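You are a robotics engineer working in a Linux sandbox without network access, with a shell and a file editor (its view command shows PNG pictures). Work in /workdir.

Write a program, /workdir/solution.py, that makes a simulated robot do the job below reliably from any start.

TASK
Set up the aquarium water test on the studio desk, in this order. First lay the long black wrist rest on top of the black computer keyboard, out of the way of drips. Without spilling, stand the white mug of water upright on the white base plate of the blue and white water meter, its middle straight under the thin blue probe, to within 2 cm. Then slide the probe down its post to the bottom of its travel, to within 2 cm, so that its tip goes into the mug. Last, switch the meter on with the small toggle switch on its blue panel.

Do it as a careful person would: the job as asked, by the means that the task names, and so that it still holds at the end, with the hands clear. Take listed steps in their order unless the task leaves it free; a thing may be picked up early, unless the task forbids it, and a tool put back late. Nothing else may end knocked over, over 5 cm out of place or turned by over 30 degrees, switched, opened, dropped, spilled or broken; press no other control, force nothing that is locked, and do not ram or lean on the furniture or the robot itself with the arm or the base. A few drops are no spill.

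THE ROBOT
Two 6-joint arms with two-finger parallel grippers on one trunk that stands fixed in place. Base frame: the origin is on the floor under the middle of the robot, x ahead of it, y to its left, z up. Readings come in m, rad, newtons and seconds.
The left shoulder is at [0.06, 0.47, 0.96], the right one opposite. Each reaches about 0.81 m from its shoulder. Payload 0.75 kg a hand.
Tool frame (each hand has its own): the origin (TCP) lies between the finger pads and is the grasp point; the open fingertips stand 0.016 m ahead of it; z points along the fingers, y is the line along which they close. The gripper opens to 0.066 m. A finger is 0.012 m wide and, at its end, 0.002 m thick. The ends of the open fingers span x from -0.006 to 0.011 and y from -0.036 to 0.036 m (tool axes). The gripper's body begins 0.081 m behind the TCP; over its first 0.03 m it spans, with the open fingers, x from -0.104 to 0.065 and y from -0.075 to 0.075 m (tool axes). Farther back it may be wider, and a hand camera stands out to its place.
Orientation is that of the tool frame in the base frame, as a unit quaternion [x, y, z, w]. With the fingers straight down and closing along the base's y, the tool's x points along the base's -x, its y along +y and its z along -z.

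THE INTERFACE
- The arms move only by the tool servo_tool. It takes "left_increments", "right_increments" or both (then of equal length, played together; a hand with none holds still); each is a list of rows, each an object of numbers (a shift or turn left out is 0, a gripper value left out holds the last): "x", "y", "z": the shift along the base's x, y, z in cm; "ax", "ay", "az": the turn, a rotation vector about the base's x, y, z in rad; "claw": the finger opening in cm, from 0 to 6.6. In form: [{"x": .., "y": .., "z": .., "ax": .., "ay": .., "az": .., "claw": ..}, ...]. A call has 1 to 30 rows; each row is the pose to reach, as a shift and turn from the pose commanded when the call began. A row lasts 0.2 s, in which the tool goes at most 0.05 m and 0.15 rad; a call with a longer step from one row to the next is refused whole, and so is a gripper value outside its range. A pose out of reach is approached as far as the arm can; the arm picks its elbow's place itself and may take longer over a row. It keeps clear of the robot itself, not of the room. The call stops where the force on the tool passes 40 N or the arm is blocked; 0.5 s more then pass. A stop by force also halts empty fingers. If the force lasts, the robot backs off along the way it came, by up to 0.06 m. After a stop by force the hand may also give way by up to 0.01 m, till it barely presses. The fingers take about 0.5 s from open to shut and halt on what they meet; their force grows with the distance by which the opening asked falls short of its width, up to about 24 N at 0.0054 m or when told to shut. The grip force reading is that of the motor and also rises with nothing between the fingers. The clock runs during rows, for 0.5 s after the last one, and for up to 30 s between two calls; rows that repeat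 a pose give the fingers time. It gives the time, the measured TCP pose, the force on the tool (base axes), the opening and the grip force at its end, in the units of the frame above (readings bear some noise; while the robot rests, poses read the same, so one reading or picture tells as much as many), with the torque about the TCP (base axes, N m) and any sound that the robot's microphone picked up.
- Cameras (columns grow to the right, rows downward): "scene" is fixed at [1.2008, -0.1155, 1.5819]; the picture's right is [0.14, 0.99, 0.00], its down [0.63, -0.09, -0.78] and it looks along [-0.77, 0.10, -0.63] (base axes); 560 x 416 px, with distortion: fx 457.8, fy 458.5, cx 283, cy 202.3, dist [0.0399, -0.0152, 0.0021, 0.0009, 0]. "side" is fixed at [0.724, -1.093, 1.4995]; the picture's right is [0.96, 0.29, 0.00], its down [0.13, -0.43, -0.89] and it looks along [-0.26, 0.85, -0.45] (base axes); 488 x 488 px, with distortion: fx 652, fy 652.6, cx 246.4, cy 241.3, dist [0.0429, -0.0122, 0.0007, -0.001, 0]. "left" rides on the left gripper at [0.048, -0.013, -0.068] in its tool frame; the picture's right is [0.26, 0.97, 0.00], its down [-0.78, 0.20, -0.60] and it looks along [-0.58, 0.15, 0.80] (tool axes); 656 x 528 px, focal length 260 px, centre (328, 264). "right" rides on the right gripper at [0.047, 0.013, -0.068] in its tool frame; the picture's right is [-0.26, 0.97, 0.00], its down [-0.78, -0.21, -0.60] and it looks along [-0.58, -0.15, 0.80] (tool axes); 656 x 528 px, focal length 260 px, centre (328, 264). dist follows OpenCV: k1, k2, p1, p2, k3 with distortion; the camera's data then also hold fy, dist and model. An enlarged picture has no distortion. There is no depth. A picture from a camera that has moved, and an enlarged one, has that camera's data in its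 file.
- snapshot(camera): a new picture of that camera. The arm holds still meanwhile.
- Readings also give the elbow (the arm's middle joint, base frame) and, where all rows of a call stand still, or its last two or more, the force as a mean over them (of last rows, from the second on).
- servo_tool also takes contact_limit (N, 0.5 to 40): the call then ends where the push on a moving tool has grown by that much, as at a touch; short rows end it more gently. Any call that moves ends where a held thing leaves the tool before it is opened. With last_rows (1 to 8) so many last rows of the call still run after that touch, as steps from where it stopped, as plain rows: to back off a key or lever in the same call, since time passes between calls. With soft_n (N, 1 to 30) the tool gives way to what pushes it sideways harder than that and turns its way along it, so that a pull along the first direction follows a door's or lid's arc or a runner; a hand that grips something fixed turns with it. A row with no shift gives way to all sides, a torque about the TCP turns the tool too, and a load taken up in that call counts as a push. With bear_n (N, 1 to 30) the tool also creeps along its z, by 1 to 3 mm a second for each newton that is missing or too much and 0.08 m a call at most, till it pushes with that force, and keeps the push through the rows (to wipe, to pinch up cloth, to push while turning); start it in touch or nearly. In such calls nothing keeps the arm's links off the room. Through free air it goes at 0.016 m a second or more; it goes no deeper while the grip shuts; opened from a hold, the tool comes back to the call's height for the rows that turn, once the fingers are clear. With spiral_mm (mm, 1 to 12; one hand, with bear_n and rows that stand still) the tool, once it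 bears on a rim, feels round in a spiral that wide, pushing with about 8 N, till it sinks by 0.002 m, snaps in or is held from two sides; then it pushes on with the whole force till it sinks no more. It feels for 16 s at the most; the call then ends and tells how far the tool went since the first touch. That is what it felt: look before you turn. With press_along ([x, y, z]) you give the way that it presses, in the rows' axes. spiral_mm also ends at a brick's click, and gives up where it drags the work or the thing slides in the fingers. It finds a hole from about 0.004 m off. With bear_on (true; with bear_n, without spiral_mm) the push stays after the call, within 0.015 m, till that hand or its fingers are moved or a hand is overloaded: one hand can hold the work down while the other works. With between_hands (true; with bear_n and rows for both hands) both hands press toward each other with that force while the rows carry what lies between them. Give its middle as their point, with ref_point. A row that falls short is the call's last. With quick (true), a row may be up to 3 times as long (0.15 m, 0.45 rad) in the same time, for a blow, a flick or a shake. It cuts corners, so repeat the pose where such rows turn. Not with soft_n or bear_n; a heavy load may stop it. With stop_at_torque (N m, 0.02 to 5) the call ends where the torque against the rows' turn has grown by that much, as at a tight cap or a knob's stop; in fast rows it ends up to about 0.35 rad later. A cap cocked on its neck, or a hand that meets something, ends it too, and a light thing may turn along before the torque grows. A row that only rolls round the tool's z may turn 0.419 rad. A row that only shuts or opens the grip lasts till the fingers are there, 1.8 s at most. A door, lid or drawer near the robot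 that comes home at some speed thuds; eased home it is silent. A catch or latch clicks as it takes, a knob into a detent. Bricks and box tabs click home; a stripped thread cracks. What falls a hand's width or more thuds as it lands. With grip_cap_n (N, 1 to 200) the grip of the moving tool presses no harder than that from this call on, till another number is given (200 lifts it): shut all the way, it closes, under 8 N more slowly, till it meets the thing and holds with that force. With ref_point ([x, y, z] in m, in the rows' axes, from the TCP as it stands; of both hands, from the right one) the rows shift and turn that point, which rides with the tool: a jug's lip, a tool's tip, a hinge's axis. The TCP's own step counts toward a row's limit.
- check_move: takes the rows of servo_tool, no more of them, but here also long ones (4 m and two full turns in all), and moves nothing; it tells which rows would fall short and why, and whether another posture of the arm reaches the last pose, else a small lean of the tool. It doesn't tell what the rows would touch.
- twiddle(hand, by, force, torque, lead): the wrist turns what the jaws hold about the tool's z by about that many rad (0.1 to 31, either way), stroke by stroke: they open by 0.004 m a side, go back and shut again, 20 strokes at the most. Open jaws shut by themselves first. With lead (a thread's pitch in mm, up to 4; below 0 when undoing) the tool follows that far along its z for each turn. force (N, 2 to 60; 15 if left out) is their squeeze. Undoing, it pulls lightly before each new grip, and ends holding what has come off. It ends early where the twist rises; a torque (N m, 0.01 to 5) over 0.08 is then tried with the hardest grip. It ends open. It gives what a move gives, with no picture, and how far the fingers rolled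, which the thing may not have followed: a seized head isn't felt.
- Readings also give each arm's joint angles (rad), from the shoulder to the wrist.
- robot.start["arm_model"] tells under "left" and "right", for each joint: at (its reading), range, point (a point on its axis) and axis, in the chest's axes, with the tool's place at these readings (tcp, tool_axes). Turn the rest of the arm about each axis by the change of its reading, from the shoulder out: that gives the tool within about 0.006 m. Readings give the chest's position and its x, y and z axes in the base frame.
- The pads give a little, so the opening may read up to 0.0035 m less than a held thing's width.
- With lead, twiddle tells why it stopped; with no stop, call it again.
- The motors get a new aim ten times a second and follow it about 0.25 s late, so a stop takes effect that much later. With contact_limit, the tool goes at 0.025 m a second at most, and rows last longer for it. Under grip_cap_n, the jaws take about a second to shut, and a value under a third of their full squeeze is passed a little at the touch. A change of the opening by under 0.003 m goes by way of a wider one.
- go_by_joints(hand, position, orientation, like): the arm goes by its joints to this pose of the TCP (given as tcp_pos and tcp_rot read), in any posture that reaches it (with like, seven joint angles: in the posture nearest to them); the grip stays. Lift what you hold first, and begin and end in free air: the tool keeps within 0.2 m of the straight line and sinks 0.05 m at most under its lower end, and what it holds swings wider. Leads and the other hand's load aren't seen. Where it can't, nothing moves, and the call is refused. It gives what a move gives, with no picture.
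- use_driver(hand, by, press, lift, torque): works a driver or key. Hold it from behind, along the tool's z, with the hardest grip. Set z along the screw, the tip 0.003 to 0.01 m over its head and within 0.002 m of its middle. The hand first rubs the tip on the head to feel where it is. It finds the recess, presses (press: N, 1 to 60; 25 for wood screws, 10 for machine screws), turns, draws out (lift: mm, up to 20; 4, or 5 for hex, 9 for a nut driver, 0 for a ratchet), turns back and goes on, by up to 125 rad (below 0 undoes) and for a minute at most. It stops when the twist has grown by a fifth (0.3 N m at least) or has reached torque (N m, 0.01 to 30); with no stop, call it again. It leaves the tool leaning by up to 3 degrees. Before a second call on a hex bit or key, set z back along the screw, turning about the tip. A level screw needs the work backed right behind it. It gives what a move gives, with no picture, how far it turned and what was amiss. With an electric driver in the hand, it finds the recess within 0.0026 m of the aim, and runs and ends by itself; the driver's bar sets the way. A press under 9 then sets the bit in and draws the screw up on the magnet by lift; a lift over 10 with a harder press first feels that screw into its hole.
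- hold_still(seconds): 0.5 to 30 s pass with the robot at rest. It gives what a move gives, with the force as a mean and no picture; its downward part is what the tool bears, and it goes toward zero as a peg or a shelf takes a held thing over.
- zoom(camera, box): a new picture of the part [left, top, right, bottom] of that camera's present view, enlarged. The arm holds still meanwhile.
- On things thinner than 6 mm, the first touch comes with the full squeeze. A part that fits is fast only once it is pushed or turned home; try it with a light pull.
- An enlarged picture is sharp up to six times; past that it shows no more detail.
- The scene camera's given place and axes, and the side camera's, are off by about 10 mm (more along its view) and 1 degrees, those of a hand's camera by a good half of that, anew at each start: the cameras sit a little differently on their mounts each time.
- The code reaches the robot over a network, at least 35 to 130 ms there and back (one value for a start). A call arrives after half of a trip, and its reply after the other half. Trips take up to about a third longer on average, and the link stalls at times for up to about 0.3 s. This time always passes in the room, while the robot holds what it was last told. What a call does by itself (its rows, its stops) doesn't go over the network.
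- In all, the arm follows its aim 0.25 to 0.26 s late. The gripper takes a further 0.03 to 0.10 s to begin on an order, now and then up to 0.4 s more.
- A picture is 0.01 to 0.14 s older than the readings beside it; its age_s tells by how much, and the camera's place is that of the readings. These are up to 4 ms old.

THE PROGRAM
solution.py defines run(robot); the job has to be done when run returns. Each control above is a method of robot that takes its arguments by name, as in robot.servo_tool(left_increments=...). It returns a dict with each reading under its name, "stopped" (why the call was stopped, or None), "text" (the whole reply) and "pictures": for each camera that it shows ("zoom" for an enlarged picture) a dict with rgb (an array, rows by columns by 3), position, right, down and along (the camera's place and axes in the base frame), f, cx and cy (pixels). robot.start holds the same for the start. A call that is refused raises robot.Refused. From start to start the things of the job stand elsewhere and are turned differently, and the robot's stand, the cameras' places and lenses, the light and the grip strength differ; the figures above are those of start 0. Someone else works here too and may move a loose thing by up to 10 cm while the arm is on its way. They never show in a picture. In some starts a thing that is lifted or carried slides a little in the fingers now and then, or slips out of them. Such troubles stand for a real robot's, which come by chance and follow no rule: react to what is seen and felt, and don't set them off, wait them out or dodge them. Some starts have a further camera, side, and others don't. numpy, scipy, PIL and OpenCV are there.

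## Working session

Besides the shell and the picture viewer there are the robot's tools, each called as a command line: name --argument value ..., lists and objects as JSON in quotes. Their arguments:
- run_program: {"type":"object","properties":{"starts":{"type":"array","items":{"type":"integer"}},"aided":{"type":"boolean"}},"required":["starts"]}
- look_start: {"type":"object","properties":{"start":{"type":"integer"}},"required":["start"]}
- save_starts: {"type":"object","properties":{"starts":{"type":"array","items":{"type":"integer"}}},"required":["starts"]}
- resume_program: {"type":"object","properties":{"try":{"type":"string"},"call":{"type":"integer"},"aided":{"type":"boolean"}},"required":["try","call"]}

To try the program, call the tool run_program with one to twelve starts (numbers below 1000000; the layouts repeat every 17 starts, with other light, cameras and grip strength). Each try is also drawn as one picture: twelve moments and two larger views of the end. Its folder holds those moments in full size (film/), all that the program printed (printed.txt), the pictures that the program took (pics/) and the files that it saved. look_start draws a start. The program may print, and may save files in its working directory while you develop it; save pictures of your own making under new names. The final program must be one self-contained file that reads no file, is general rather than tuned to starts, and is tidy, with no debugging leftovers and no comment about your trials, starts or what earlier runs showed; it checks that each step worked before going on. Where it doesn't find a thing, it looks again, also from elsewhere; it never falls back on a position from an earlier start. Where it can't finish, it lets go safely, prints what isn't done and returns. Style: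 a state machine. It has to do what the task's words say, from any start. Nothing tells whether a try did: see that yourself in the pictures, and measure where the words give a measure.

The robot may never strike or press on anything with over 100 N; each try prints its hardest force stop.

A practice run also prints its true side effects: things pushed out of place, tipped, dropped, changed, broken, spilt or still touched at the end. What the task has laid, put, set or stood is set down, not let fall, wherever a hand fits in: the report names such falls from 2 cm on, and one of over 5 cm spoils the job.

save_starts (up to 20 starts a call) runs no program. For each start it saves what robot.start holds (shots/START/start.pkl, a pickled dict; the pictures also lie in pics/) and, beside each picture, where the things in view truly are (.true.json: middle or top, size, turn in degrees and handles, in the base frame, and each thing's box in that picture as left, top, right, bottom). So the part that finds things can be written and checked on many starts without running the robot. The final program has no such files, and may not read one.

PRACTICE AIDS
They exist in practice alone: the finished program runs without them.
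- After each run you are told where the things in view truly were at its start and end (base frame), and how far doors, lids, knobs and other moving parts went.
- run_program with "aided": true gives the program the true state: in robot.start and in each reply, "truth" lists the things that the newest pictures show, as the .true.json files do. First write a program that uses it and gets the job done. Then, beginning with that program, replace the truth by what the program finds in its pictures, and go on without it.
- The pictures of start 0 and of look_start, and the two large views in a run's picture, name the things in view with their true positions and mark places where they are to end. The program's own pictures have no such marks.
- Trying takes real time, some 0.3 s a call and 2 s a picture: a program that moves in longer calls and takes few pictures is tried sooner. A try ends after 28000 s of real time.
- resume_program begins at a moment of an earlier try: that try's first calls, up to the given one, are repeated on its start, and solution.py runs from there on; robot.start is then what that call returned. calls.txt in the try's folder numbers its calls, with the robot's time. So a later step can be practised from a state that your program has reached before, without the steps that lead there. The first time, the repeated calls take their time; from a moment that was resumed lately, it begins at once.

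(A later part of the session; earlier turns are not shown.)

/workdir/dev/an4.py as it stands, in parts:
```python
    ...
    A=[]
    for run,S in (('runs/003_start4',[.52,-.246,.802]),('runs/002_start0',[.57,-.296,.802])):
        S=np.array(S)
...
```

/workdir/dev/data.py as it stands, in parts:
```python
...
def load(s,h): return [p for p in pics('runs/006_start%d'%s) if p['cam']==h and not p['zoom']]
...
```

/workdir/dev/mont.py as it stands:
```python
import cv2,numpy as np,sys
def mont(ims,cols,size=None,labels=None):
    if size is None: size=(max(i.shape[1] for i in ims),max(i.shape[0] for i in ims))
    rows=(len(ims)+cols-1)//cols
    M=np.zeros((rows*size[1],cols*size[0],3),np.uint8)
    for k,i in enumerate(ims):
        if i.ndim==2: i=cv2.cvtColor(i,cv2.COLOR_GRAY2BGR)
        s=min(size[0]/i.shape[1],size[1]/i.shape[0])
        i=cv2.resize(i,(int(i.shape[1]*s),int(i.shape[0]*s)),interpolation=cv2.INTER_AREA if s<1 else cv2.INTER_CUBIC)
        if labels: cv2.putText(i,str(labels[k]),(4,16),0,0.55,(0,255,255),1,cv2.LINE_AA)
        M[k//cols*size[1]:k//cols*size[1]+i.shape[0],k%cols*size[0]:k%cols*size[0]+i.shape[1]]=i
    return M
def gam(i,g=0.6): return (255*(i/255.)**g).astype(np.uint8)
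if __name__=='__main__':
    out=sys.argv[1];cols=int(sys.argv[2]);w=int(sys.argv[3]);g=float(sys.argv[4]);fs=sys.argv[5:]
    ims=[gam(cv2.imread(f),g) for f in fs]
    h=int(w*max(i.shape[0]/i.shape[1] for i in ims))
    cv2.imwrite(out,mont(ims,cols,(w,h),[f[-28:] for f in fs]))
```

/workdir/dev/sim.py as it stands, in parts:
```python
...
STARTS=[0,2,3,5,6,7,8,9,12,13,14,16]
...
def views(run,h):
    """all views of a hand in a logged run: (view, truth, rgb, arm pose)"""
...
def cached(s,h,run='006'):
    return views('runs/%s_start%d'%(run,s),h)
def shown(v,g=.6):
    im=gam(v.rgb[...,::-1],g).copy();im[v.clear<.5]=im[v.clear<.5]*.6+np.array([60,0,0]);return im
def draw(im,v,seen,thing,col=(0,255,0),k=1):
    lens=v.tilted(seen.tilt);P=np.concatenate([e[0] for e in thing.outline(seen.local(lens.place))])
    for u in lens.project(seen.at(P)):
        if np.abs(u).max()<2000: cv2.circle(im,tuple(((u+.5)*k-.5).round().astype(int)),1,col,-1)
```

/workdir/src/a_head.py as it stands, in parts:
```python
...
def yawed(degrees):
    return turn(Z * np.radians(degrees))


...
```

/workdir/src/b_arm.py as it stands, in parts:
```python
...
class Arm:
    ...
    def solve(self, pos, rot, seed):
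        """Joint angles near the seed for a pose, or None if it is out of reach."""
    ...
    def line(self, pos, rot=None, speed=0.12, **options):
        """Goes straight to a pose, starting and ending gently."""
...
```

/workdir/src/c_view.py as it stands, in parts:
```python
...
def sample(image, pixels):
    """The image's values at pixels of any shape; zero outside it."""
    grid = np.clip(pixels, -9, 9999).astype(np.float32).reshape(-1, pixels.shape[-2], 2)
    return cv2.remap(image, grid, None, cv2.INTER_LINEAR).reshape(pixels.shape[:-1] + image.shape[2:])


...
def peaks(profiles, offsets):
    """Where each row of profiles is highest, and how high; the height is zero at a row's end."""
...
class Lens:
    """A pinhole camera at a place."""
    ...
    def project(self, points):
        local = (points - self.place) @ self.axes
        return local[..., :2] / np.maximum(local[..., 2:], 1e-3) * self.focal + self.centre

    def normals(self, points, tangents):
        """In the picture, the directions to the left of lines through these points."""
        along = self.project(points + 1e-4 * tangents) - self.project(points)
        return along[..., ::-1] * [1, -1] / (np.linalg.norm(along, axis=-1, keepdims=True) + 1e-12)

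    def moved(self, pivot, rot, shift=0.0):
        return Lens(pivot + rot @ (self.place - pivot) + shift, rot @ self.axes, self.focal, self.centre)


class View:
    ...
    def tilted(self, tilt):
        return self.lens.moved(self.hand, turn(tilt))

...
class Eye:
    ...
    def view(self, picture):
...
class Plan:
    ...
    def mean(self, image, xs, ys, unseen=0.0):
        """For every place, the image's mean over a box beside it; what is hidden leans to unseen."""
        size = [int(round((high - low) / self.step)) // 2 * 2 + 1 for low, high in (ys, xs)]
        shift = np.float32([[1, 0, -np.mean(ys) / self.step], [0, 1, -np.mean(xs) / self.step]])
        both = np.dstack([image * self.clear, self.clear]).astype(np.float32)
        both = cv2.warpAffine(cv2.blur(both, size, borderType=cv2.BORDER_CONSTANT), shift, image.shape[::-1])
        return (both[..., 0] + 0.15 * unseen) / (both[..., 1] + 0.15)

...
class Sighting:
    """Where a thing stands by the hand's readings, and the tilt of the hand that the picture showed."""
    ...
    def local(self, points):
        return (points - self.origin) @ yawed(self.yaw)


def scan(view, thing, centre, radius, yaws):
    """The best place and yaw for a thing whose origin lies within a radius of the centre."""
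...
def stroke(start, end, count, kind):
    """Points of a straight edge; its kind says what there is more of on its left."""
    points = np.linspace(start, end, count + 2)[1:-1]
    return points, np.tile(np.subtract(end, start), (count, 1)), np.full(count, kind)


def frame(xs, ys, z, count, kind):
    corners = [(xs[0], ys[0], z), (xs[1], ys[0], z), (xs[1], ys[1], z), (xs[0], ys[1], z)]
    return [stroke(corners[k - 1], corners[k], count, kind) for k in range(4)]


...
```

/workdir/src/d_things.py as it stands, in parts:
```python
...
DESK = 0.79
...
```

View /workdir/dev/m1.png

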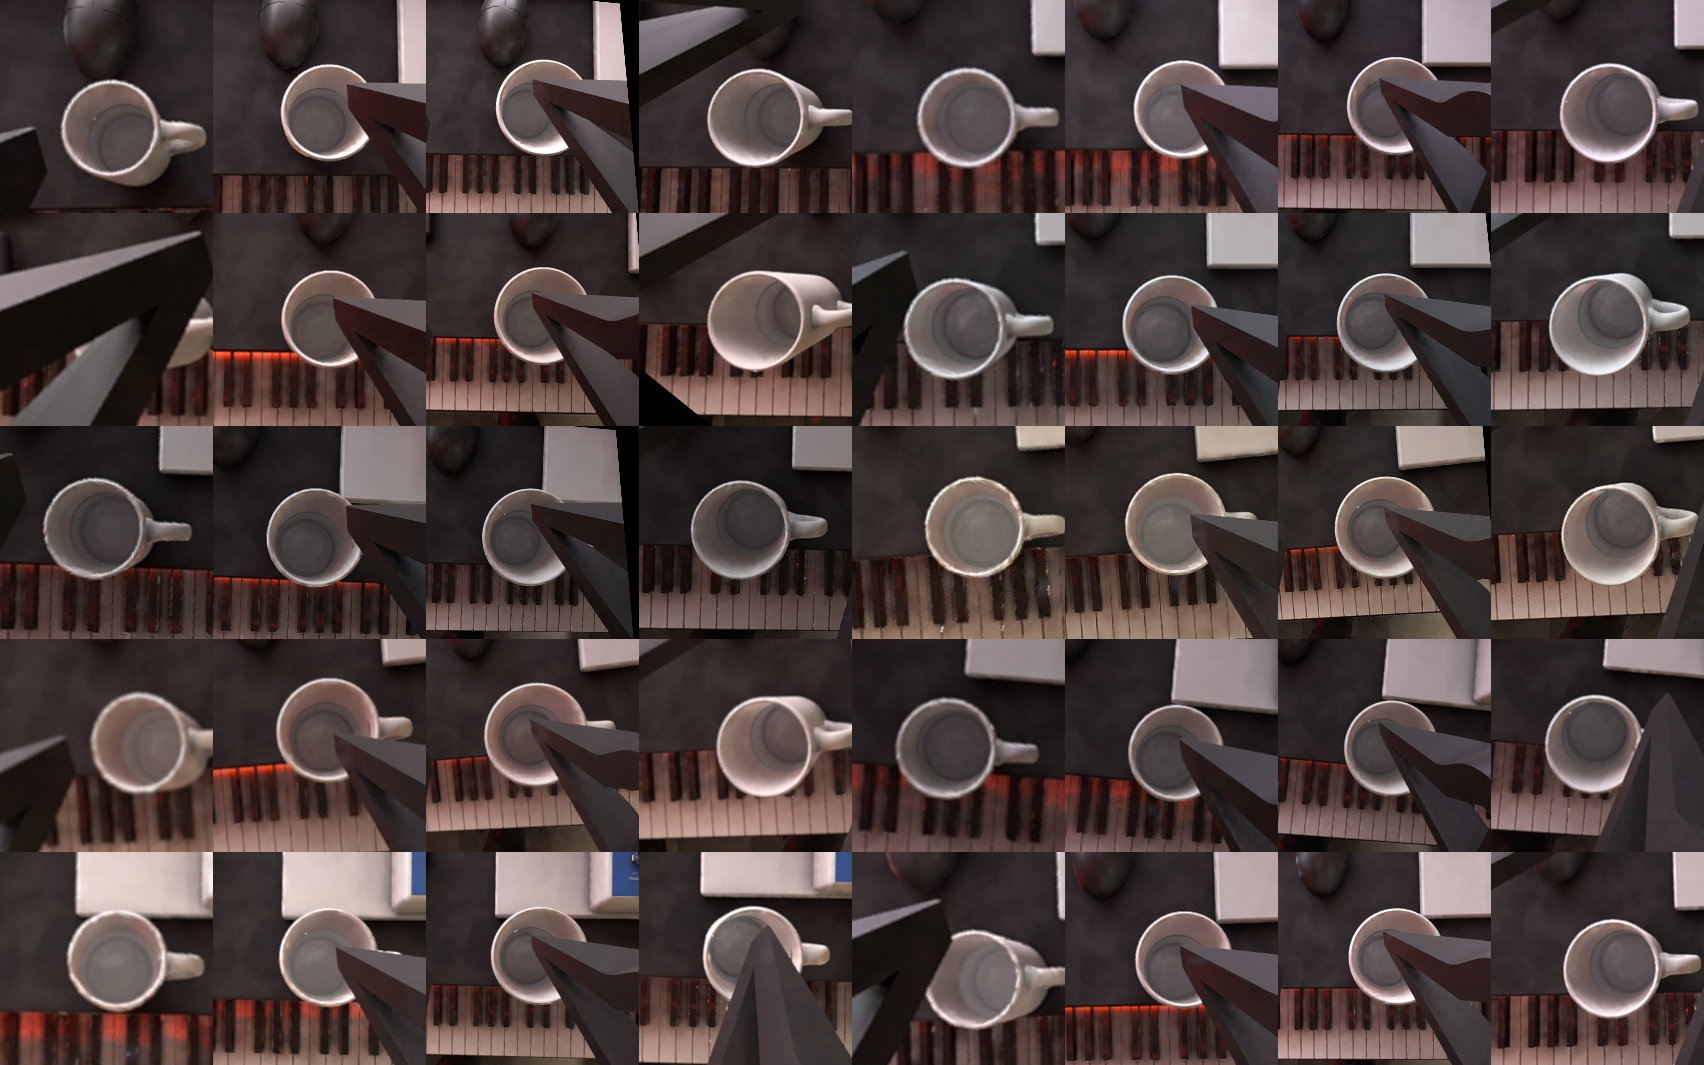

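```bash
cd /workdir; cat >> src/d_things.py <<'E'


class Mug:
    """Its origin is the middle of its foot; its yaw is where the handle points."""

    RADIUS, WALL, HEIGHT, HANDLE = 0.039, 0.003, 0.095, 0.077
    FACE, EXTENT, STEP = HEIGHT, 0.05, 0.0015

    @classmethod
    def score(cls, plan, grey, blue):
        slope = np.gradient(sample(grey, plan.pixels))
        slope = slope * plan.clear / (np.hypot(*slope) + 0.06)
        reach = int(cls.EXTENT / plan.step)
        outward = plan.step * (np.indices([2 * reach + 1] * 2) - reach)
        distance = np.hypot(*outward) + 1e-9

        def rise(radius):
            ring = np.exp(-((distance - radius) / 0.0012) ** 2)
            ring /= ring.sum()
            total = sum(cv2.filter2D(part, -1, ring * way / distance) for part, way in zip(slope, outward))
            return total / (cv2.filter2D(plan.clear, -1, ring) + 0.2)

        return np.sqrt(np.maximum(rise(cls.RADIUS - 0.0045), 0) * np.maximum(-rise(cls.RADIUS + 0.0005), 0))

    @classmethod
    def outline(cls, eye):
        angles = np.radians(np.arange(0, 360, 6))
        outward = np.c_[np.cos(angles), np.sin(angles), 0 * angles]
        return [(radius * outward + Z * (cls.HEIGHT - 0.0005), np.cross(Z, outward), np.full(len(angles), kind))
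                for radius, kind in ((cls.RADIUS, LIGHT), (cls.RADIUS - cls.WALL, DARK))]


class Meter:
    """Its origin is on the base plate under the probe, with x toward the post."""

    PLATE = 0.012
    PANEL_X, PANEL_Y, PANEL_Z = (-0.055, 0.085), (-0.165, -0.065), 0.04
    FACE, EXTENT, STEP = PANEL_Z, 0.2, 0.003

    @classmethod
    def score(cls, plan, grey, blue):
        grey, blue = sample(grey, plan.pixels), sample(blue, plan.pixels)
        blue = np.clip(blue - np.median(blue[plan.clear > 0]), 0, 0.4) if plan.clear.any() else 0 * blue
        grey -= np.median(grey[plan.clear > 0]) if plan.clear.any() else 0
        panel = np.minimum(*[plan.mean(blue, xs, (-0.162, -0.068)) for xs in ((-0.052, 0.024), (0.056, 0.082))])
        around = sum(plan.mean(blue, xs, ys) for xs, ys in (
            ((-0.07, -0.058), cls.PANEL_Y), ((0.088, 0.1), cls.PANEL_Y),
            (cls.PANEL_X, (-0.18, -0.168)), (cls.PANEL_X, (-0.062, -0.05))))
        plate = plan.mean(np.clip(grey, 0, 0.8), (-0.05, 0.06), (-0.04, 0.04))
        return panel - 0.4 * around + 0.1 * plate

    @classmethod
    def outline(cls, eye):
        def level(facing):
            return -0.01 if facing else -0.001

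        front, left, back = level(eye[0] < -0.065), level(eye[1] > 0.065), level(eye[0] > 0.095)
        beside = 0.005 * np.cross(Z, eye) / np.hypot(*eye[:2])
        return [*frame(cls.PANEL_X, cls.PANEL_Y, cls.PANEL_Z, 16, BLUE),
                *frame((0.0294, 0.05), (-0.161, -0.069), cls.PANEL_Z + 0.0005, 10, DARK),
                stroke((-0.065, 0.06, front), (-0.065, -0.06, front), 20, LIGHT),
                stroke((0.09, 0.065, left), (-0.06, 0.065, left), 20, LIGHT),
                stroke((0.095, -0.04, back), (0.095, 0.06, back), 12, LIGHT),
                stroke(Z * 0.22 - beside, Z * 0.13 - beside, 10, BLUE),
                stroke(Z * 0.13 + beside, Z * 0.22 + beside, 10, BLUE)]
E
cat > dev/an20.py <<'E'
from sim import *
ims=[]
for s in STARTS:
    V=cached(s,'right');T=V[1].truth['mug'];c=np.array([*T['centre'][:2],DESK])+[0,.019,0];o=''
    for i in (0,1,2,3,5):
        v=V[i];t=time.time();r=scan(v,Mug,np.array([.45,-.15,DESK]),.27,[0.]);sc=r.score;r=fit(v,Mug,r,(4,3,2),height_spread=.006)
        o+=' s%.2f %3d %3d %4.1f t%4.1f %4.1f q%.2f|'%(sc,*((r.origin-c)*1e3),*np.degrees(r.tilt[:2]),r.score)
    print('%2d'%s,o,round(time.time()-t,1))
for s in STARTS:
    V=cached(s,'right');S=np.array(V[1].truth['water meter sample stand']['top']);o=''
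    for i in (1,5,6,7,8):
        v=V[i];t=time.time();r=scan(v,Meter,np.array([.55,-.25,.802]),.2,np.arange(-30,31,3.));sc=r.score;r=fit(v,Meter,r,(12,8,5,3,2),height_spread=.006)
        o+=' s%.2f %3d %3d %4.1f t%4.1f %4.1f %4.1f q%.2f|'%(sc,*((r.origin-S)*1e3),*np.degrees(r.tilt[:2]),r.yaw,r.score)
        if s in(3,12): im=shown(v);draw(im,v,r,Meter);ims.append(im[:330,100:560])
    print('%2d'%s,o,round(time.time()-t,1))
cv2.imwrite('dev/m1.png',mont([ims[i] for i in (0,1,2,4,5,6,7,9)],4))
E
python3 dev/an20.py
```

```text
 0  s0.56 -15  12 -1.7 t 0.2 -1.3 q1.00| s0.65  -7   3  2.1 t 1.2 -1.9 q0.97| s0.57   8  -9  6.7 t-0.9 -6.6 q0.78| s0.52   0  -9  1.5 t-0.5  0.2 q0.58| s0.60   2  -5  2.3 t 1.2 -4.9 q0.82| 0.1
 2  s0.64  -9   0  0.8 t-0.7 -0.8 q0.97| s0.67   1   2  2.6 t 1.8 -2.1 q0.84| s0.62   5  -4  1.5 t 2.2 -3.5 q0.86| s0.56   7  -6  1.3 t 2.6 -6.7 q0.68| s0.64   6  -2  0.4 t 2.8 -5.0 q0.76| 0.1
 3  s0.55 -10  -4  1.2 t 0.5 -0.2 q1.00| s0.17 108 -292  5.8 t 3.1 -1.6 q0.31| s0.59   8  -4  1.6 t 2.1 -3.8 q0.89| s0.55   7  -5 -0.0 t 2.4 -4.3 q0.60| s0.57   7  -6  3.1 t 1.2 -3.2 q0.81| 0.1
 5  s0.51  -9   6  7.9 t-0.3 -0.2 q0.98| s0.53   3   2  7.3 t 0.2 -2.3 q0.90| s0.61   3   3  3.1 t 1.8 -3.3 q0.78| s0.53   3   0  1.7 t 1.9 -6.3 q0.53| s0.53   2  -1 -1.0 t-0.4 -3.2 q0.85| 0.1
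 6  s0.56  -1   0  2.8 t-0.2  0.4 q0.97| s0.54  10   9  9.9 t 0.3 -1.4 q0.92| s0.60   3  10  4.4 t 3.8 -3.7 q0.68| s0.53  -3   0  2.2 t-2.5 -0.2 q0.48| s0.62   5   6  1.9 t 0.9 -1.3 q0.78| 0.1
 7  s0.52  -4  13  1.5 t 1.5  1.5 q0.96| s0.57   2   1  6.9 t 3.1  0.4 q0.90| s0.48   7   0  9.7 t 0.7 -0.9 q0.79| s0.47   6   4  4.4 t 4.3 -2.7 q0.46| s0.55   1  -2  4.3 t 3.6 -1.2 q0.84| 0.1
 8  s0.43 -20 -10  2.7 t-0.4  3.0 q0.81| s0.58  -3 -17 -0.8 t 1.5  1.5 q0.68| s0.36  11   5  7.5 t 5.9  0.0 q0.79| s0.38  10   7  4.6 t10.0 -2.6 q0.56| s0.59   5  -3  6.9 t 5.8 -2.7 q0.78| 0.1
 9  s0.60  -7 -15 -1.5 t-1.1 -0.2 q0.88| s0.64   6  12  5.2 t 0.6 -1.7 q0.79| s0.58   1   0 -2.2 t 1.5 -2.8 q0.79| s0.43   0  -6  0.5 t-1.3 -2.5 q0.66| s0.60   0  -6  3.5 t-4.3  1.3 q0.82| 0.1
12  s0.40   2  -6 -0.8 t 1.3 -0.6 q0.78| s0.59   6   2  1.5 t 2.2 -1.4 q0.79| s0.53   9  -1  4.1 t 2.6 -4.3 q0.75| s0.50   7   0 -2.1 t 6.5 -4.7 q0.60| s0.54  -6  -9 11.5 t-2.6  4.9 q0.93| 0.1
13  s0.62 -12   5  3.3 t 0.2 -1.3 q0.96| s0.56  -4  -8  2.4 t 0.5 -2.5 q0.84| s0.60   5  -3 -1.3 t 3.5 -2.9 q0.86| s0.53   4  -8  0.4 t 1.5 -3.6 q0.62| s0.63   3  -3 -0.7 t 3.0 -5.2 q0.82| 0.1
14  s0.53   0 -13 -0.8 t 1.9  1.2 q0.93| s0.60   6 -11  5.9 t 0.1  0.7 q0.92| s0.51   9   0  5.6 t 2.8 -1.8 q0.70| s0.47   8   0  1.4 t 4.9 -4.3 q0.54| s0.58  11  -9  5.6 t-1.8 -1.3 q0.72| 0.1
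16  s0.54  -5   2  1.1 t-0.1  1.6 q0.95| s0.16 120 -359 -0.2 t-0.7  0.8 q0.30| s0.50   9   8  8.9 t 2.3 -3.9 q0.84| s0.46   4   7  5.6 t 2.5 -5.2 q0.65| s0.57  -3   0  9.7 t 2.4 -0.4 q0.73| 0.1
 0  s0.35   9  -7  6.1 t-1.9 -4.6  1.4 q0.90| s0.25   2  -8 -0.5 t-1.2 -4.6  0.0 q0.80| s0.37  11  -3 -0.2 t-1.5 -4.6  1.0 q0.72| s0.29   5 -19 -6.9 t-3.8 -3.3  2.0 q0.91| s0.35   2 -10 -3.5 t-1.2 -1.4 -1.1 q0.72| 0.2
 2  s0.36  14 -11  8.3 t-1.6 -4.1  1.2 q0.83| s0.29   2  -6  2.4 t-0.0 -3.7  0.2 q0.80| s0.33   2  -4 -2.8 t-0.7 -2.4  1.1 q0.71| s0.28   1 -15 -9.6 t-2.1 -1.5  1.2 q0.96| s0.34   1  -7 -3.8 t-0.2 -1.2 -0.3 q0.72| 0.3
 3  s0.36  10  -6 -0.2 t-0.3 -3.5 -0.0 q0.72| s0.29   4  -8  4.2 t-0.2 -3.4 -0.6 q0.79| s0.34  16  -6  1.8 t-0.2 -4.7 -0.2 q0.71| s0.32   6 -23 -0.3 t-3.4 -2.8  0.1 q0.95| s0.35   4  -9 -3.7 t-0.0 -1.3 -1.1 q0.72| 0.2
 5  s0.37   9   0  5.0 t-1.6 -2.9  1.0 q0.88| s0.28   2  -2  3.0 t-1.7 -2.8  0.4 q0.84| s0.36   6  -1  1.7 t-1.4 -2.2  1.0 q0.81| s0.33   3 -16  1.6 t-3.7 -1.4  1.0 q0.96| s0.35   0  -2 -1.8 t-1.0 -0.4  0.1 q0.75| 0.2
 6  s0.35   6  -5  3.9 t-2.5 -1.1 -1.8 q0.89| s0.24   0  -2  2.7 t-2.0 -0.4 -1.7 q0.83| s0.37   8  -1  2.9 t-2.1 -1.5 -1.7 q0.87| s0.28   1 -15  0.9 t-4.6  0.1 -1.3 q0.94| s0.36   2  -2 -1.0 t-2.0  0.2 -1.8 q0.73| 0.3
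 7  s0.27  15   6  9.8 t 2.0 -0.7  4.1 q0.88| s0.25   9   7  5.9 t 2.9 -1.9  4.2 q0.88| s0.31   6   5  1.4 t 3.4 -0.5  4.1 q0.84| s0.31   5 -10  1.4 t 1.5 -0.3  3.9 q0.92| s0.33  -7   6 -0.9 t 3.6 -0.1  4.8 q0.74| 0.3
 8  s0.24  14  -8 12.0 t 1.9 -0.5  5.1 q0.78| s0.24  11   4 12.7 t 3.9 -1.6  4.6 q0.83| s0.28  15 -11  7.8 t 2.4 -2.0  4.8 q0.78| s0.28   7 -16 -0.5 t 2.7 -0.4  3.9 q0.86| s0.34  -7   7 -3.2 t 5.3 -0.1  5.9 q0.74| 0.2
 9  s0.37  10 -16  2.6 t-3.6 -3.5 -4.4 q0.77| s0.31  -1 -16  3.3 t-3.5 -1.5 -5.0 q0.82| s0.36  11 -12 -0.3 t-3.9 -3.4 -4.4 q0.72| s0.35  -2 -23 -2.0 t-6.7 -0.9 -4.0 q0.91| s0.35  10 -13 -3.8 t-3.3 -0.8 -5.4 q0.77| 0.2
12  s0.34  11 -10  2.9 t-0.1 -2.1 -1.0 q0.78| s0.23   4  -6  5.9 t 0.5 -1.6 -0.9 q0.83| s0.35  12  -6  0.5 t 0.1 -2.9 -0.6 q0.70| s0.34   5 -21 -0.4 t-2.8 -1.5 -0.6 q0.90| s0.35   3  -4 -3.8 t 0.4 -0.9 -0.6 q0.74| 0.2
13  s0.37   6   0 -3.3 t 0.6 -3.6  2.8 q0.77| s0.30   5  -4  0.7 t 0.7 -4.6  1.7 q0.84| s0.35   8  -2 -3.0 t 0.6 -3.8  2.5 q0.76| s0.34   4 -16 -5.2 t-1.6 -2.7  2.4 q0.93| s0.33   0  -7 -4.4 t 0.7 -1.6  0.7 q0.74| 0.2
14  s0.30  15 -13 11.2 t 0.5 -1.5 -1.7 q0.82| s0.22 -12   0  5.7 t 2.8  1.4 -0.6 q0.48| s0.33   6  -7  0.4 t 1.4 -0.4 -0.9 q0.71| s0.30   6 -21  1.5 t-1.3 -0.8 -0.9 q0.94| s0.34   2   0 -2.5 t 1.8 -0.5  0.4 q0.73| 0.2
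16  s0.30  11   3  8.1 t 0.7 -0.4  2.1 q0.75| s0.29   6   5  8.4 t 0.5 -0.5  2.6 q0.89| s0.32   5  -9  6.1 t-0.9  0.3  2.6 q0.82| s0.33   4 -13  4.1 t-1.0  0.7  1.8 q0.85| s0.31  -4   7  0.3 t 1.6  0.7  3.1 q0.73| 0.2
```

View /workdir/dev/m1.png

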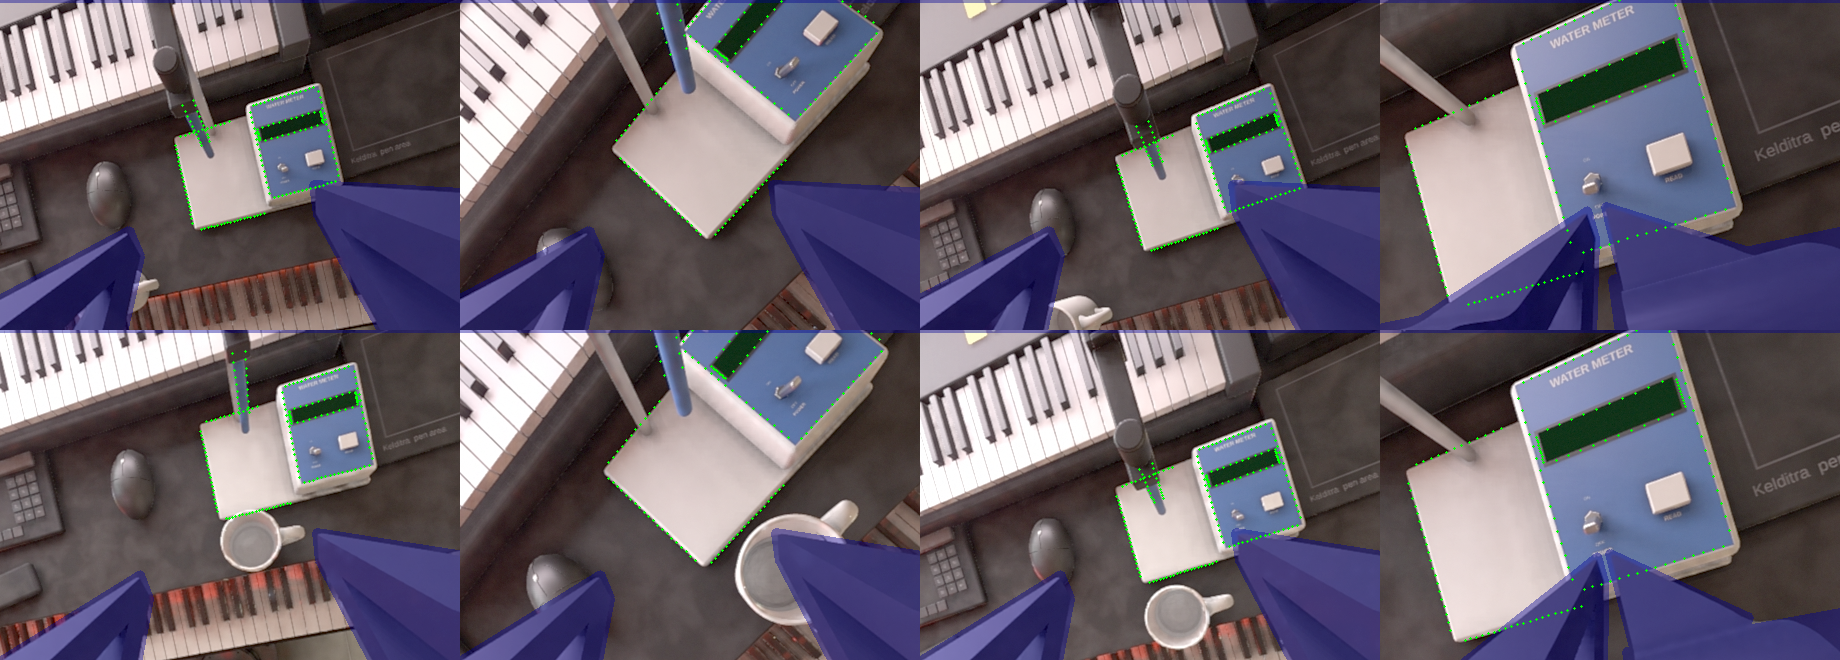

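```bash
cd /workdir; cat > dev/an21.py <<'E'
from sim import *
class M2(Meter):
    @classmethod
    def outline(cls,eye): return Meter.outline(eye)[:-2]
V=views('runs/003_start4','right');S=np.array([.52,-.246,.802]);A=[]
for i,v in enumerate(V):
    r=scan(v,M2,S,.06,np.arange(-9,10,3.));r=fit(v,M2,r,(12,8,5,3,2),height_spread=.004)
    eye=r.local(v.tilted(r.tilt).place)
    print(i,((r.origin-S)*1e3).round(),np.degrees(r.tilt[:2]).round(1),round(r.yaw,1),round(r.score,2),r.count,(eye*1e3).round());A.append((v,r,eye))
# side elevations of the probe: plane through the axis, facing the eye
ims=[]
for v,r,eye in A:
    if np.hypot(*eye[:2])<.1: continue
    b=np.cross(Z,eye)/np.hypot(*eye[:2]);P=np.arange(.3,.07,-.0003)[:,None,None]*Z+np.arange(-.025,.025,.0003)[None,:,None]*b
    im=gam(sample(v.rgb,v.tilted(r.tilt).project(r.at(P)))[...,::-1],.6).copy()
    for z in range(80,300,10): y=int((300-z)/.3);cv2.line(im,(0,y),(25,y),(0,255,255));cv2.putText(im,str(z),(0,y-2),0,.35,(0,255,255))
    cv2.line(im,(83,0),(83,30),(0,255,0));cv2.line(im,(83,700),(83,760),(0,255,0));cv2.putText(im,'%d %d'%(np.hypot(*eye[:2])*1e3,eye[2]*1e3),(40,760),0,.5,(0,0,255));ims.append(im)
cv2.imwrite('dev/m1.png',mont(ims[:10],10))
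E
python3 dev/an21.py
```

```text
0 [ 6. -5. 10.] [-2.7  0.4] 3.5 0.93 142 [-276.   90.  421.]
1 [ 0. -8.  2.] [-3.   0.8] 4.6 0.83 111 [-249.   -0.  361.]
2 [-1. -1.  1.] [-1.8  0.9] 4.2 0.72 94 [-214.  -20.  271.]
3 [  2. -10.   0.] [-2.7  0.6] 4.0 0.83 116 [-217.   -9.  363.]
4 [ 0. -4.  0.] [-2.2  0.8] 4.1 0.79 106 [-213.  -14.  307.]
5 [ 3. -0.  5.] [-1.6  0.7] 3.2 0.92 128 [-214.   43.  302.]
6 [ 0. -4.  0.] [-2.1  0.8] 4.1 0.8 106 [-209.  -14.  304.]
7 [-5.  4.  5.] [0.8 1.1] 2.5 0.82 105 [-205. -110.  298.]
8 [-3.  6. -2.] [0.3 1.8] 4.2 0.71 102 [-228.  -27.  247.]
9 [-9.  0.  4.] [0.9 1.3] 2.7 0.77 96 [-169. -182.  223.]
10 [-9. -3.  2.] [0.5 1. ] 2.9 0.81 101 [-117. -236.  223.]
11 [-25.   3.  -1.] [0.8 1.6] 2.2 0.55 66 [ -77. -274.  272.]
12 [-0. -4. -0.] [-2.1  0.9] 4.1 0.76 101 [-208.  -15.  302.]
13 [ 8. 10.  6.] [ 0.4 -0.4] 2.1 0.73 96 [-198.  136.  258.]
14 [18.  8.  6.] [ 0.  -1.9] 1.6 0.76 102 [-102.  208.  275.]
15 [ 5.  2. 10.] [-1.9  0. ] 3.2 0.83 115 [-194.  131.  283.]
16 [-0. -4. -0.] [-2.1  0.8] 4.1 0.83 111 [-210.  -15.  302.]
```

View /workdir/dev/m1.png

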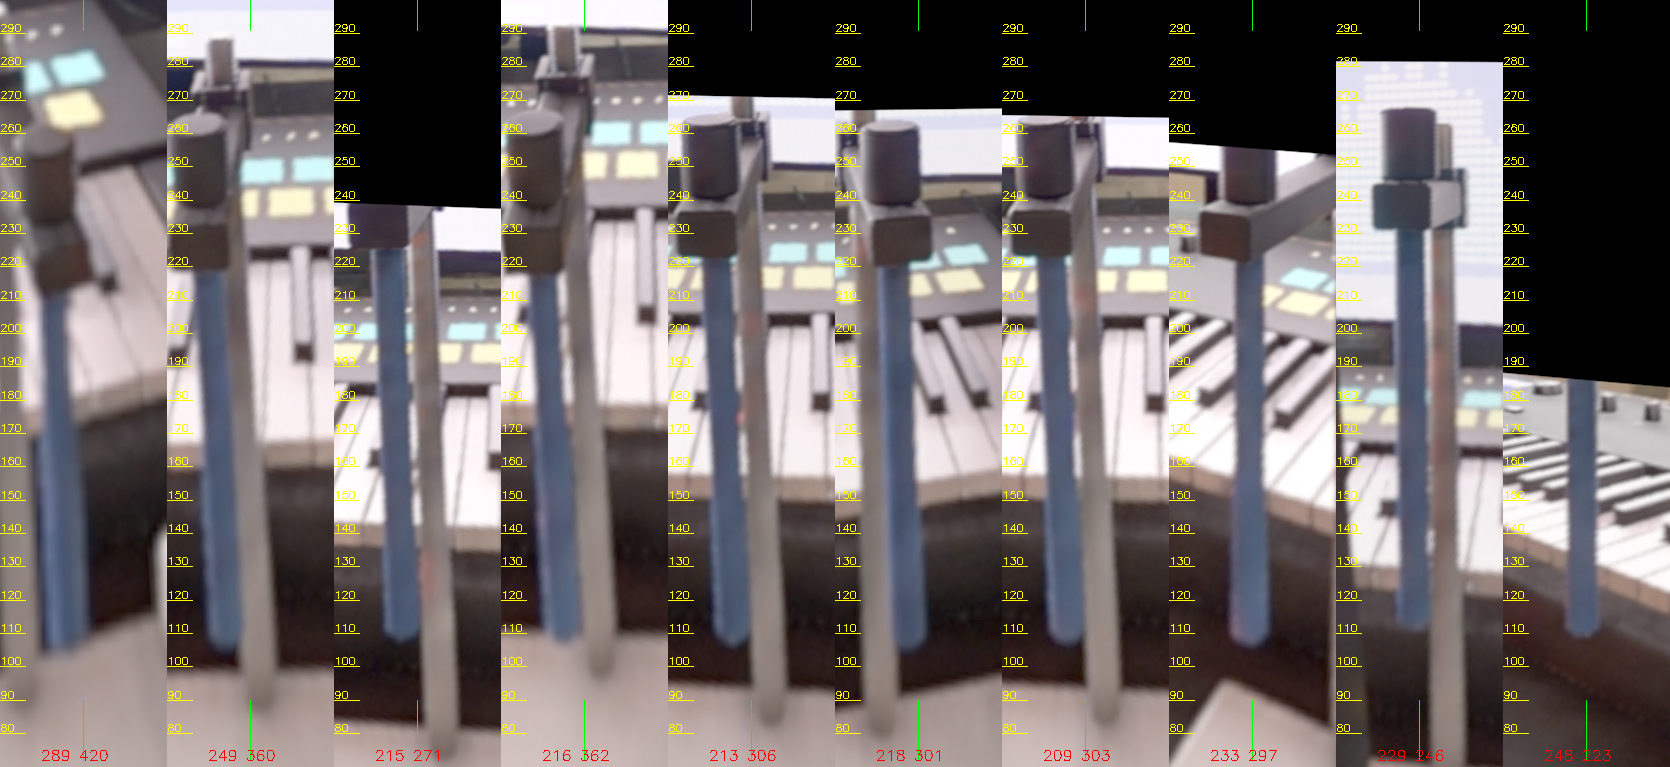

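```bash
cd /workdir; cat > dev/an22.py <<'E'
from sim import *
D0=dict(px0=-.055,px1=.085,py0=-.165,py1=-.065,pz=.04,dx0=.0294,dx1=.05,dy0=-.161,dy1=-.069,dz=.0405,fx=-.065,fz=-.01,ly=.065,lz=-.001,lzf=-.01,bx=.095,bz=-.001,pr=.005,postx=.08,posty=0.,postr=.005)
class M:
    def __init__(s,D): s.D=D
    def outline(s,eye):
        D=s.D;front=D['fz'] if eye[0]<-.065 else D['bz'];left=D['lzf'] if eye[1]>.065 else D['lz']
        b=D['pr']*np.cross(Z,eye)/np.hypot(*eye[:2]);post=np.array([D['postx'],D['posty'],0]);e=eye-post;pb=D['postr']*np.cross(Z,e)/np.hypot(*e[:2])
        hi=min(.215,eye[2]-(eye[2]-.228)*np.hypot(*eye[:2])/max(np.hypot(*eye[:2])-.014,1e-3)) if eye[2]>.23 else .215
        n=10 if hi>.14 else 0
        return [*frame((D['px0'],D['px1']),(D['py0'],D['py1']),D['pz'],16,BLUE),*frame((D['dx0'],D['dx1']),(D['dy0'],D['dy1']),D['dz'],10,DARK),
            stroke((D['fx'],.06,front),(D['fx'],-.06,front),20,LIGHT),stroke((.09,D['ly'],left),(-.06,D['ly'],left),20,LIGHT),stroke((D['bx'],-.04,D['bz']),(D['bx'],.06,D['bz']),12,LIGHT),
            stroke(Z*hi-b,Z*.12-b,n,BLUE),stroke(Z*.12+b,Z*hi+b,n,BLUE),
            stroke(post+Z*.2-pb,post+Z*.01-pb,10,ANY),stroke(post+Z*.01+pb,post+Z*.2+pb,10,ANY)]
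def measure(view,thing,seen,reach):
    lens=view.tilted(seen.tilt);eye=seen.local(lens.place);O=thing.outline(eye);ids=np.concatenate([np.full(len(o[0]),k) for k,o in enumerate(O)])
    points,tangents,kinds=map(np.concatenate,zip(*O));pixels=lens.project(seen.at(points));normals=lens.normals(seen.at(points),tangents@yawed(seen.yaw).T)
    offsets=np.arange(-reach-1,reach+1.1,.5);across=pixels[:,None]+normals[:,None]*offsets[:,None];clear=sample(view.clear,across).min(1)>.99
    grey,blue=(np.gradient(sample(im,across),.5,axis=1) for im in(view.grey,view.blue))
    found,st=peaks(np.choose(kinds[:,None],[grey,-grey,blue,grey,np.abs(grey)]),offsets)
    return eye,pixels+normals*found[:,None],normals,clear*np.clip(st/.02-.5,0,1),ids
A=[]
for run,idx in [('runs/003_start4',range(17))]+[('runs/006_start%d'%s,(1,5,6,7,8)) for s in (0,2,5,7,8,9,13)]:
    V=views(run,'right');S=np.array(V[-1].truth['water meter sample stand']['top'])
    for i in idx:
        v=V[i];del v.soft;v.soft=v.grey;r=scan(v,Meter,S,.06,np.arange(-9,10,3.));r.origin[2]=S[2];A.append([v,S,r])
D=dict(D0);keys=list(D)
sg=np.array([.003]*len(keys))
for it,reach in enumerate((10,7,5,3,2,2)):
    if it==0:
        for a in A: a[2]=fit(a[0],M(D),a[2],(12,10),height_spread=.004)
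    Ms=[measure(v,M(D),r,reach) for v,S,r in A];X0=[np.r_[r.origin,np.radians(r.yaw),r.tilt[:2]] for v,S,r in A];d=np.array([D[k] for k in keys])
    def res(a,m,x,d):
        v,S,_=a;r=Sighting(x[:3],np.degrees(x[3]),np.r_[x[4:],0]);P=np.concatenate([o[0] for o in M(dict(zip(keys,d))).outline(m[0])])
        return np.r_[((v.tilted(r.tilt).project(r.at(P))-m[1])*m[2]).sum(1)*m[3],(v.hand-S-r.local(v.hand))/.004]
    for gn in range(3):
        H=np.diag(1/sg**2);g=(d-[D0[k] for k in keys])/sg**2;keep=[]
        for a,m,x in zip(A,Ms,X0):
            r=res(a,m,x,d);w=1/(1+(r/max(.5,reach/5))**2);w[-3:]=1
            Jx=np.array([(res(a,m,x+e,d)-r)/1e-6 for e in np.eye(6)*1e-6]).T;Jd=np.array([(res(a,m,x,d+e)-r)/1e-6 for e in np.eye(len(d))*1e-6]).T
            B=np.linalg.inv(Jx.T@(Jx*w[:,None])+np.eye(6));C=Jx.T@(Jd*w[:,None]);gx=Jx.T@(r*w)
            H+=Jd.T@(Jd*w[:,None])-C.T@B@C;g+=Jd.T@(r*w)-C.T@B@gx;keep.append((B,C,gx))
        dd=-np.linalg.solve(H,g);d=d+dd;X0=[x-B@(gx+C@dd) for x,(B,C,gx) in zip(X0,keep)]
    D=dict(zip(keys,d))
    for a,x in zip(A,X0): a[2]=Sighting(x[:3],np.degrees(x[3]),np.r_[x[4:],0])
    if it>3: print({k:round(float(v)*1e3,1) for k,v in D.items()})
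R=[(res(a,m,x,d)[:-3],m[3],m[4]) for a,m,x in zip(A,Ms,X0)];r,w,ids=map(np.concatenate,zip(*R))
print([(int(k),round(float(np.median(np.abs(r[(ids==k)&(w>.5)]))),2),round(float((w[ids==k]>.5).mean()),1)) for k in np.unique(ids)])
for v,S,r in A[:37]: print(((v.hand-S-r.local(v.hand))*1e3).round(),np.degrees(r.tilt[:2]).round(1),round(r.yaw,1),end=' | ')
pickle.dump([(v.rgb,v.tilted(r.tilt).moved(np.zeros(3),np.eye(3),-r.origin).moved(np.zeros(3),yawed(-r.yaw)).__dict__) for v,S,r in A],open('dev/meterviews.pkl','wb'))
E
time python3 dev/an22.py
```

```text
{'px0': -53.6, 'px1': 83.4, 'py0': -164.1, 'py1': -66.5, 'pz': 38.9, 'dx0': 30.6, 'dx1': 49.6, 'dy0': -158.8, 'dy1': -72.2, 'dz': 39.0, 'fx': -65.2, 'fz': -12.2, 'ly': 65.3, 'lz': -3.1, 'lzf': -12.0, 'bx': 94.7, 'bz': -1.9, 'pr': 4.3, 'postx': 83.0, 'posty': -0.8, 'postr': 6.8}
{'px0': -53.7, 'px1': 83.3, 'py0': -164.1, 'py1': -66.5, 'pz': 38.9, 'dx0': 30.5, 'dx1': 49.4, 'dy0': -158.7, 'dy1': -72.1, 'dz': 39.0, 'fx': -65.3, 'fz': -12.1, 'ly': 65.3, 'lz': -3.1, 'lzf': -11.9, 'bx': 94.6, 'bz': -1.8, 'pr': 4.1, 'postx': 82.9, 'posty': -0.8, 'postr': 6.8}
[(0, 0.1, 0.7), (1, 0.21, 0.8), (2, 0.14, 0.8), (3, 0.17, 0.9), (4, 0.29, 0.9), (5, 0.25, 0.8), (6, 0.3, 0.9), (7, 0.19, 1.0), (8, 0.11, 0.7), (9, 0.1, 0.7), (10, 0.23, 0.7), (11, 0.7, 0.6), (12, 0.49, 0.6), (13, 0.73, 0.6), (14, 0.38, 0.7)]
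[ 0. -2.  4.] [-0.8  1.3] 2.3 | [ 0.  1. -3.] [0.4 1.7] 2.3 | [-0.  0. -1.] [0.4 1.8] 2.5 | [ 1. -1. -2.] [0.3 1.6] 2.2 | [ 0.  0. -2.] [0.4 1.8] 2.4 | [1. 2. 0.] [0.3 1.5] 2.2 | [ 0.  0. -2.] [0.4 1.8] 2.5 | [-0. -1. -1.] [0.3 1.6] 2.3 | [-0.  1. -2.] [1. 2.] 2.9 | [-1. -1. -2.] [0.4 1.8] 2.6 | [-1. -2. -1.] [0.4 1.6] 2.5 | [-8. -5. -2.] [-0.  -1.5] 5.2 | [ 0.  0. -2.] [0.5 1.8] 2.4 | [0. 0. 0.] [-0.1  1.4] 2.5 | [3. 4. 1.] [0.3 0.6] 2.1 | [0. 1. 1.] [-0.2  1.2] 2.4 | [ 0.  0. -2.] [0.4 1.7] 2.4 | [ 1. -1. -1.] [-0.3 -3.2] 0.9 | [-2. -4. -6.] [-0.1 -3.3] -0.2 | [-1. -4. -2.] [-1.3 -2.4] 1.2 | [-0. -0. -1.] [-0.9 -2.2] 1.2 | [-1. -7.  0.] [-0.4 -1.2] -1.3 | [ 0. -4. -0.] [ 0.1 -2. ] 1.1 | [-2. -4. -3.] [ 0.8 -2.1] 0.2 | [ 0. -4. -1.] [-0.2 -1.9] 1.1 | [-0. -3. -0.] [-0.3 -1.4] 0.8 | [-1. -5.  0.] [ 0.7 -1.2] -0.5 | [-2. -0.  2.] [-1.1 -1. ] 1.0 | [-3.  1. -3.] [-0.3 -1.2] 0.4 | [-1. -1.  2.] [-1.1 -0.9] 1.0 | [-1. -0.  2.] [-0.9 -0.6] 0.8 | [-2. -0.  2.] [-0.1 -0.2] -0.2 | [0. 3. 1.] [3.6 1.2] 3.9 | [-0.  4.  0.] [ 3.9 -0.2] 4.2 | [ 1. -0.  2.] [3.6 0.6] 4.2 | [-1.  3.  2.] [4.  0.8] 3.9 | [-1.  3.  3.] [4.3 0.1] 4.7 | 
real	0m18.836s
user	0m18.008s
sys	0m1.148s
```

```bash
cd /workdir; cat > dev/an23.py <<'E'
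from sim import *
A=[(rgb,Lens(**d)) for rgb,d in pickle.load(open('dev/meterviews.pkl','rb'))]
ims=[]
for k in (1,4,7,8,9,10,13,14,18,23):
    rgb,lens=A[k];eye=lens.place
    b=np.cross(Z,eye)/np.hypot(*eye[:2]);P=np.arange(.29,.09,-.0003)[:,None,None]*Z+np.arange(-.025,.025,.0003)[None,:,None]*b
    im=gam(sample(rgb,lens.project(P))[...,::-1],.6).copy()
    for z in range(100,290,10): y=int((290-z)/.3);cv2.line(im,(0,y),(25,y),(0,255,255));cv2.putText(im,str(z),(0,y-2),0,.35,(0,255,255))
    a=np.linspace(0,6.28,12);ring=np.c_[np.cos(a),np.sin(a),0*a]
    for r,z in((.005,.115),(.009,.268),(.009,.247)):
        Q=ring*r+Z*z;n=np.cross(b,Z);t=(-eye@n)/((Q-eye)@n);H=eye+(Q-eye)*t[:,None]
        for h in H: cv2.circle(im,(int(round((h@b+.025)/.0003)),int(round((.29-h[2])/.0003))),1,(0,255,0),-1)
    cv2.putText(im,'%d %d'%(np.hypot(*eye[:2])*1e3,eye[2]*1e3),(40,660),0,.5,(0,0,255));ims.append(im)
top=mont(ims,10);ims=[]
for k in (7,9,10,14,18,21,26,31,36,41):
    rgb,lens=A[k];c=np.array([-.018,-.09,.052]);u=lens.project(c);sc=.0003*260/((c-lens.place)@lens.axes[:,2])
    g=np.stack(np.meshgrid(np.arange(-83,84),np.arange(-110,110)),-1)*sc+u;im=gam(cv2.remap(rgb,g.astype(np.float32),None,cv2.INTER_CUBIC)[...,::-1],.8).copy()
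    for t in (0,.01,.02,.026): cv2.circle(im,tuple(((lens.project(np.array([-.015,-.09,.04])+t*np.array([-np.sin(.436),0,np.cos(.436)]))-u)/sc+[83,110]).round().astype(int)),1,(0,255,0),-1)
    ims.append(im)
cv2.imwrite('dev/m1.png',np.vstack([top,mont(ims,10)]))
E
python3 dev/an23.py; python3 -c "
import json;d=json.load(open('shots/4/pics/'+sorted(f for f in __import__('os').listdir('shots/4/pics') if 'true' in f and 'right' in f)[0]))
for t in (d if isinstance(d,list) else d['things']):
    if 'meter' in t['name'] or 'probe' in t['name']: print({k:v for k,v in t.items() if k!='box'})"
```

```text
{'name': 'water meter sample stand', 'top': [0.52, -0.246, 0.802], 'size': [0.1, 0.1], 'yaw': -90.0}
{'name': 'water meter probe', 'centre': [0.548, -0.246, 1.03], 'handles': [[0.52, -0.246, 1.06]], 'moves': 'slides', 'axis': [0.0, 0.0, -1.0], 'now': 0.0011, 'shut_open': [0.0, 0.103]}
{'name': 'water meter power switch', 'centre': [0.499, -0.336, 0.854], 'handles': [[0.497, -0.336, 0.859]], 'moves': 'turns', 'axis': [0.0, 1.0, 0.0], 'pivot': [0.505, -0.336, 0.842], 'now': -0.0, 'shut_open': [0.0, 50.0]}
{'name': 'water meter read button', 'centre': [0.505, -0.383, 0.845], 'handles': [[0.505, -0.383, 0.847]], 'moves': 'slides', 'axis': [0.0, 0.0, -1.0], 'now': -0.0, 'shut_open': [0.0, 0.002]}
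```

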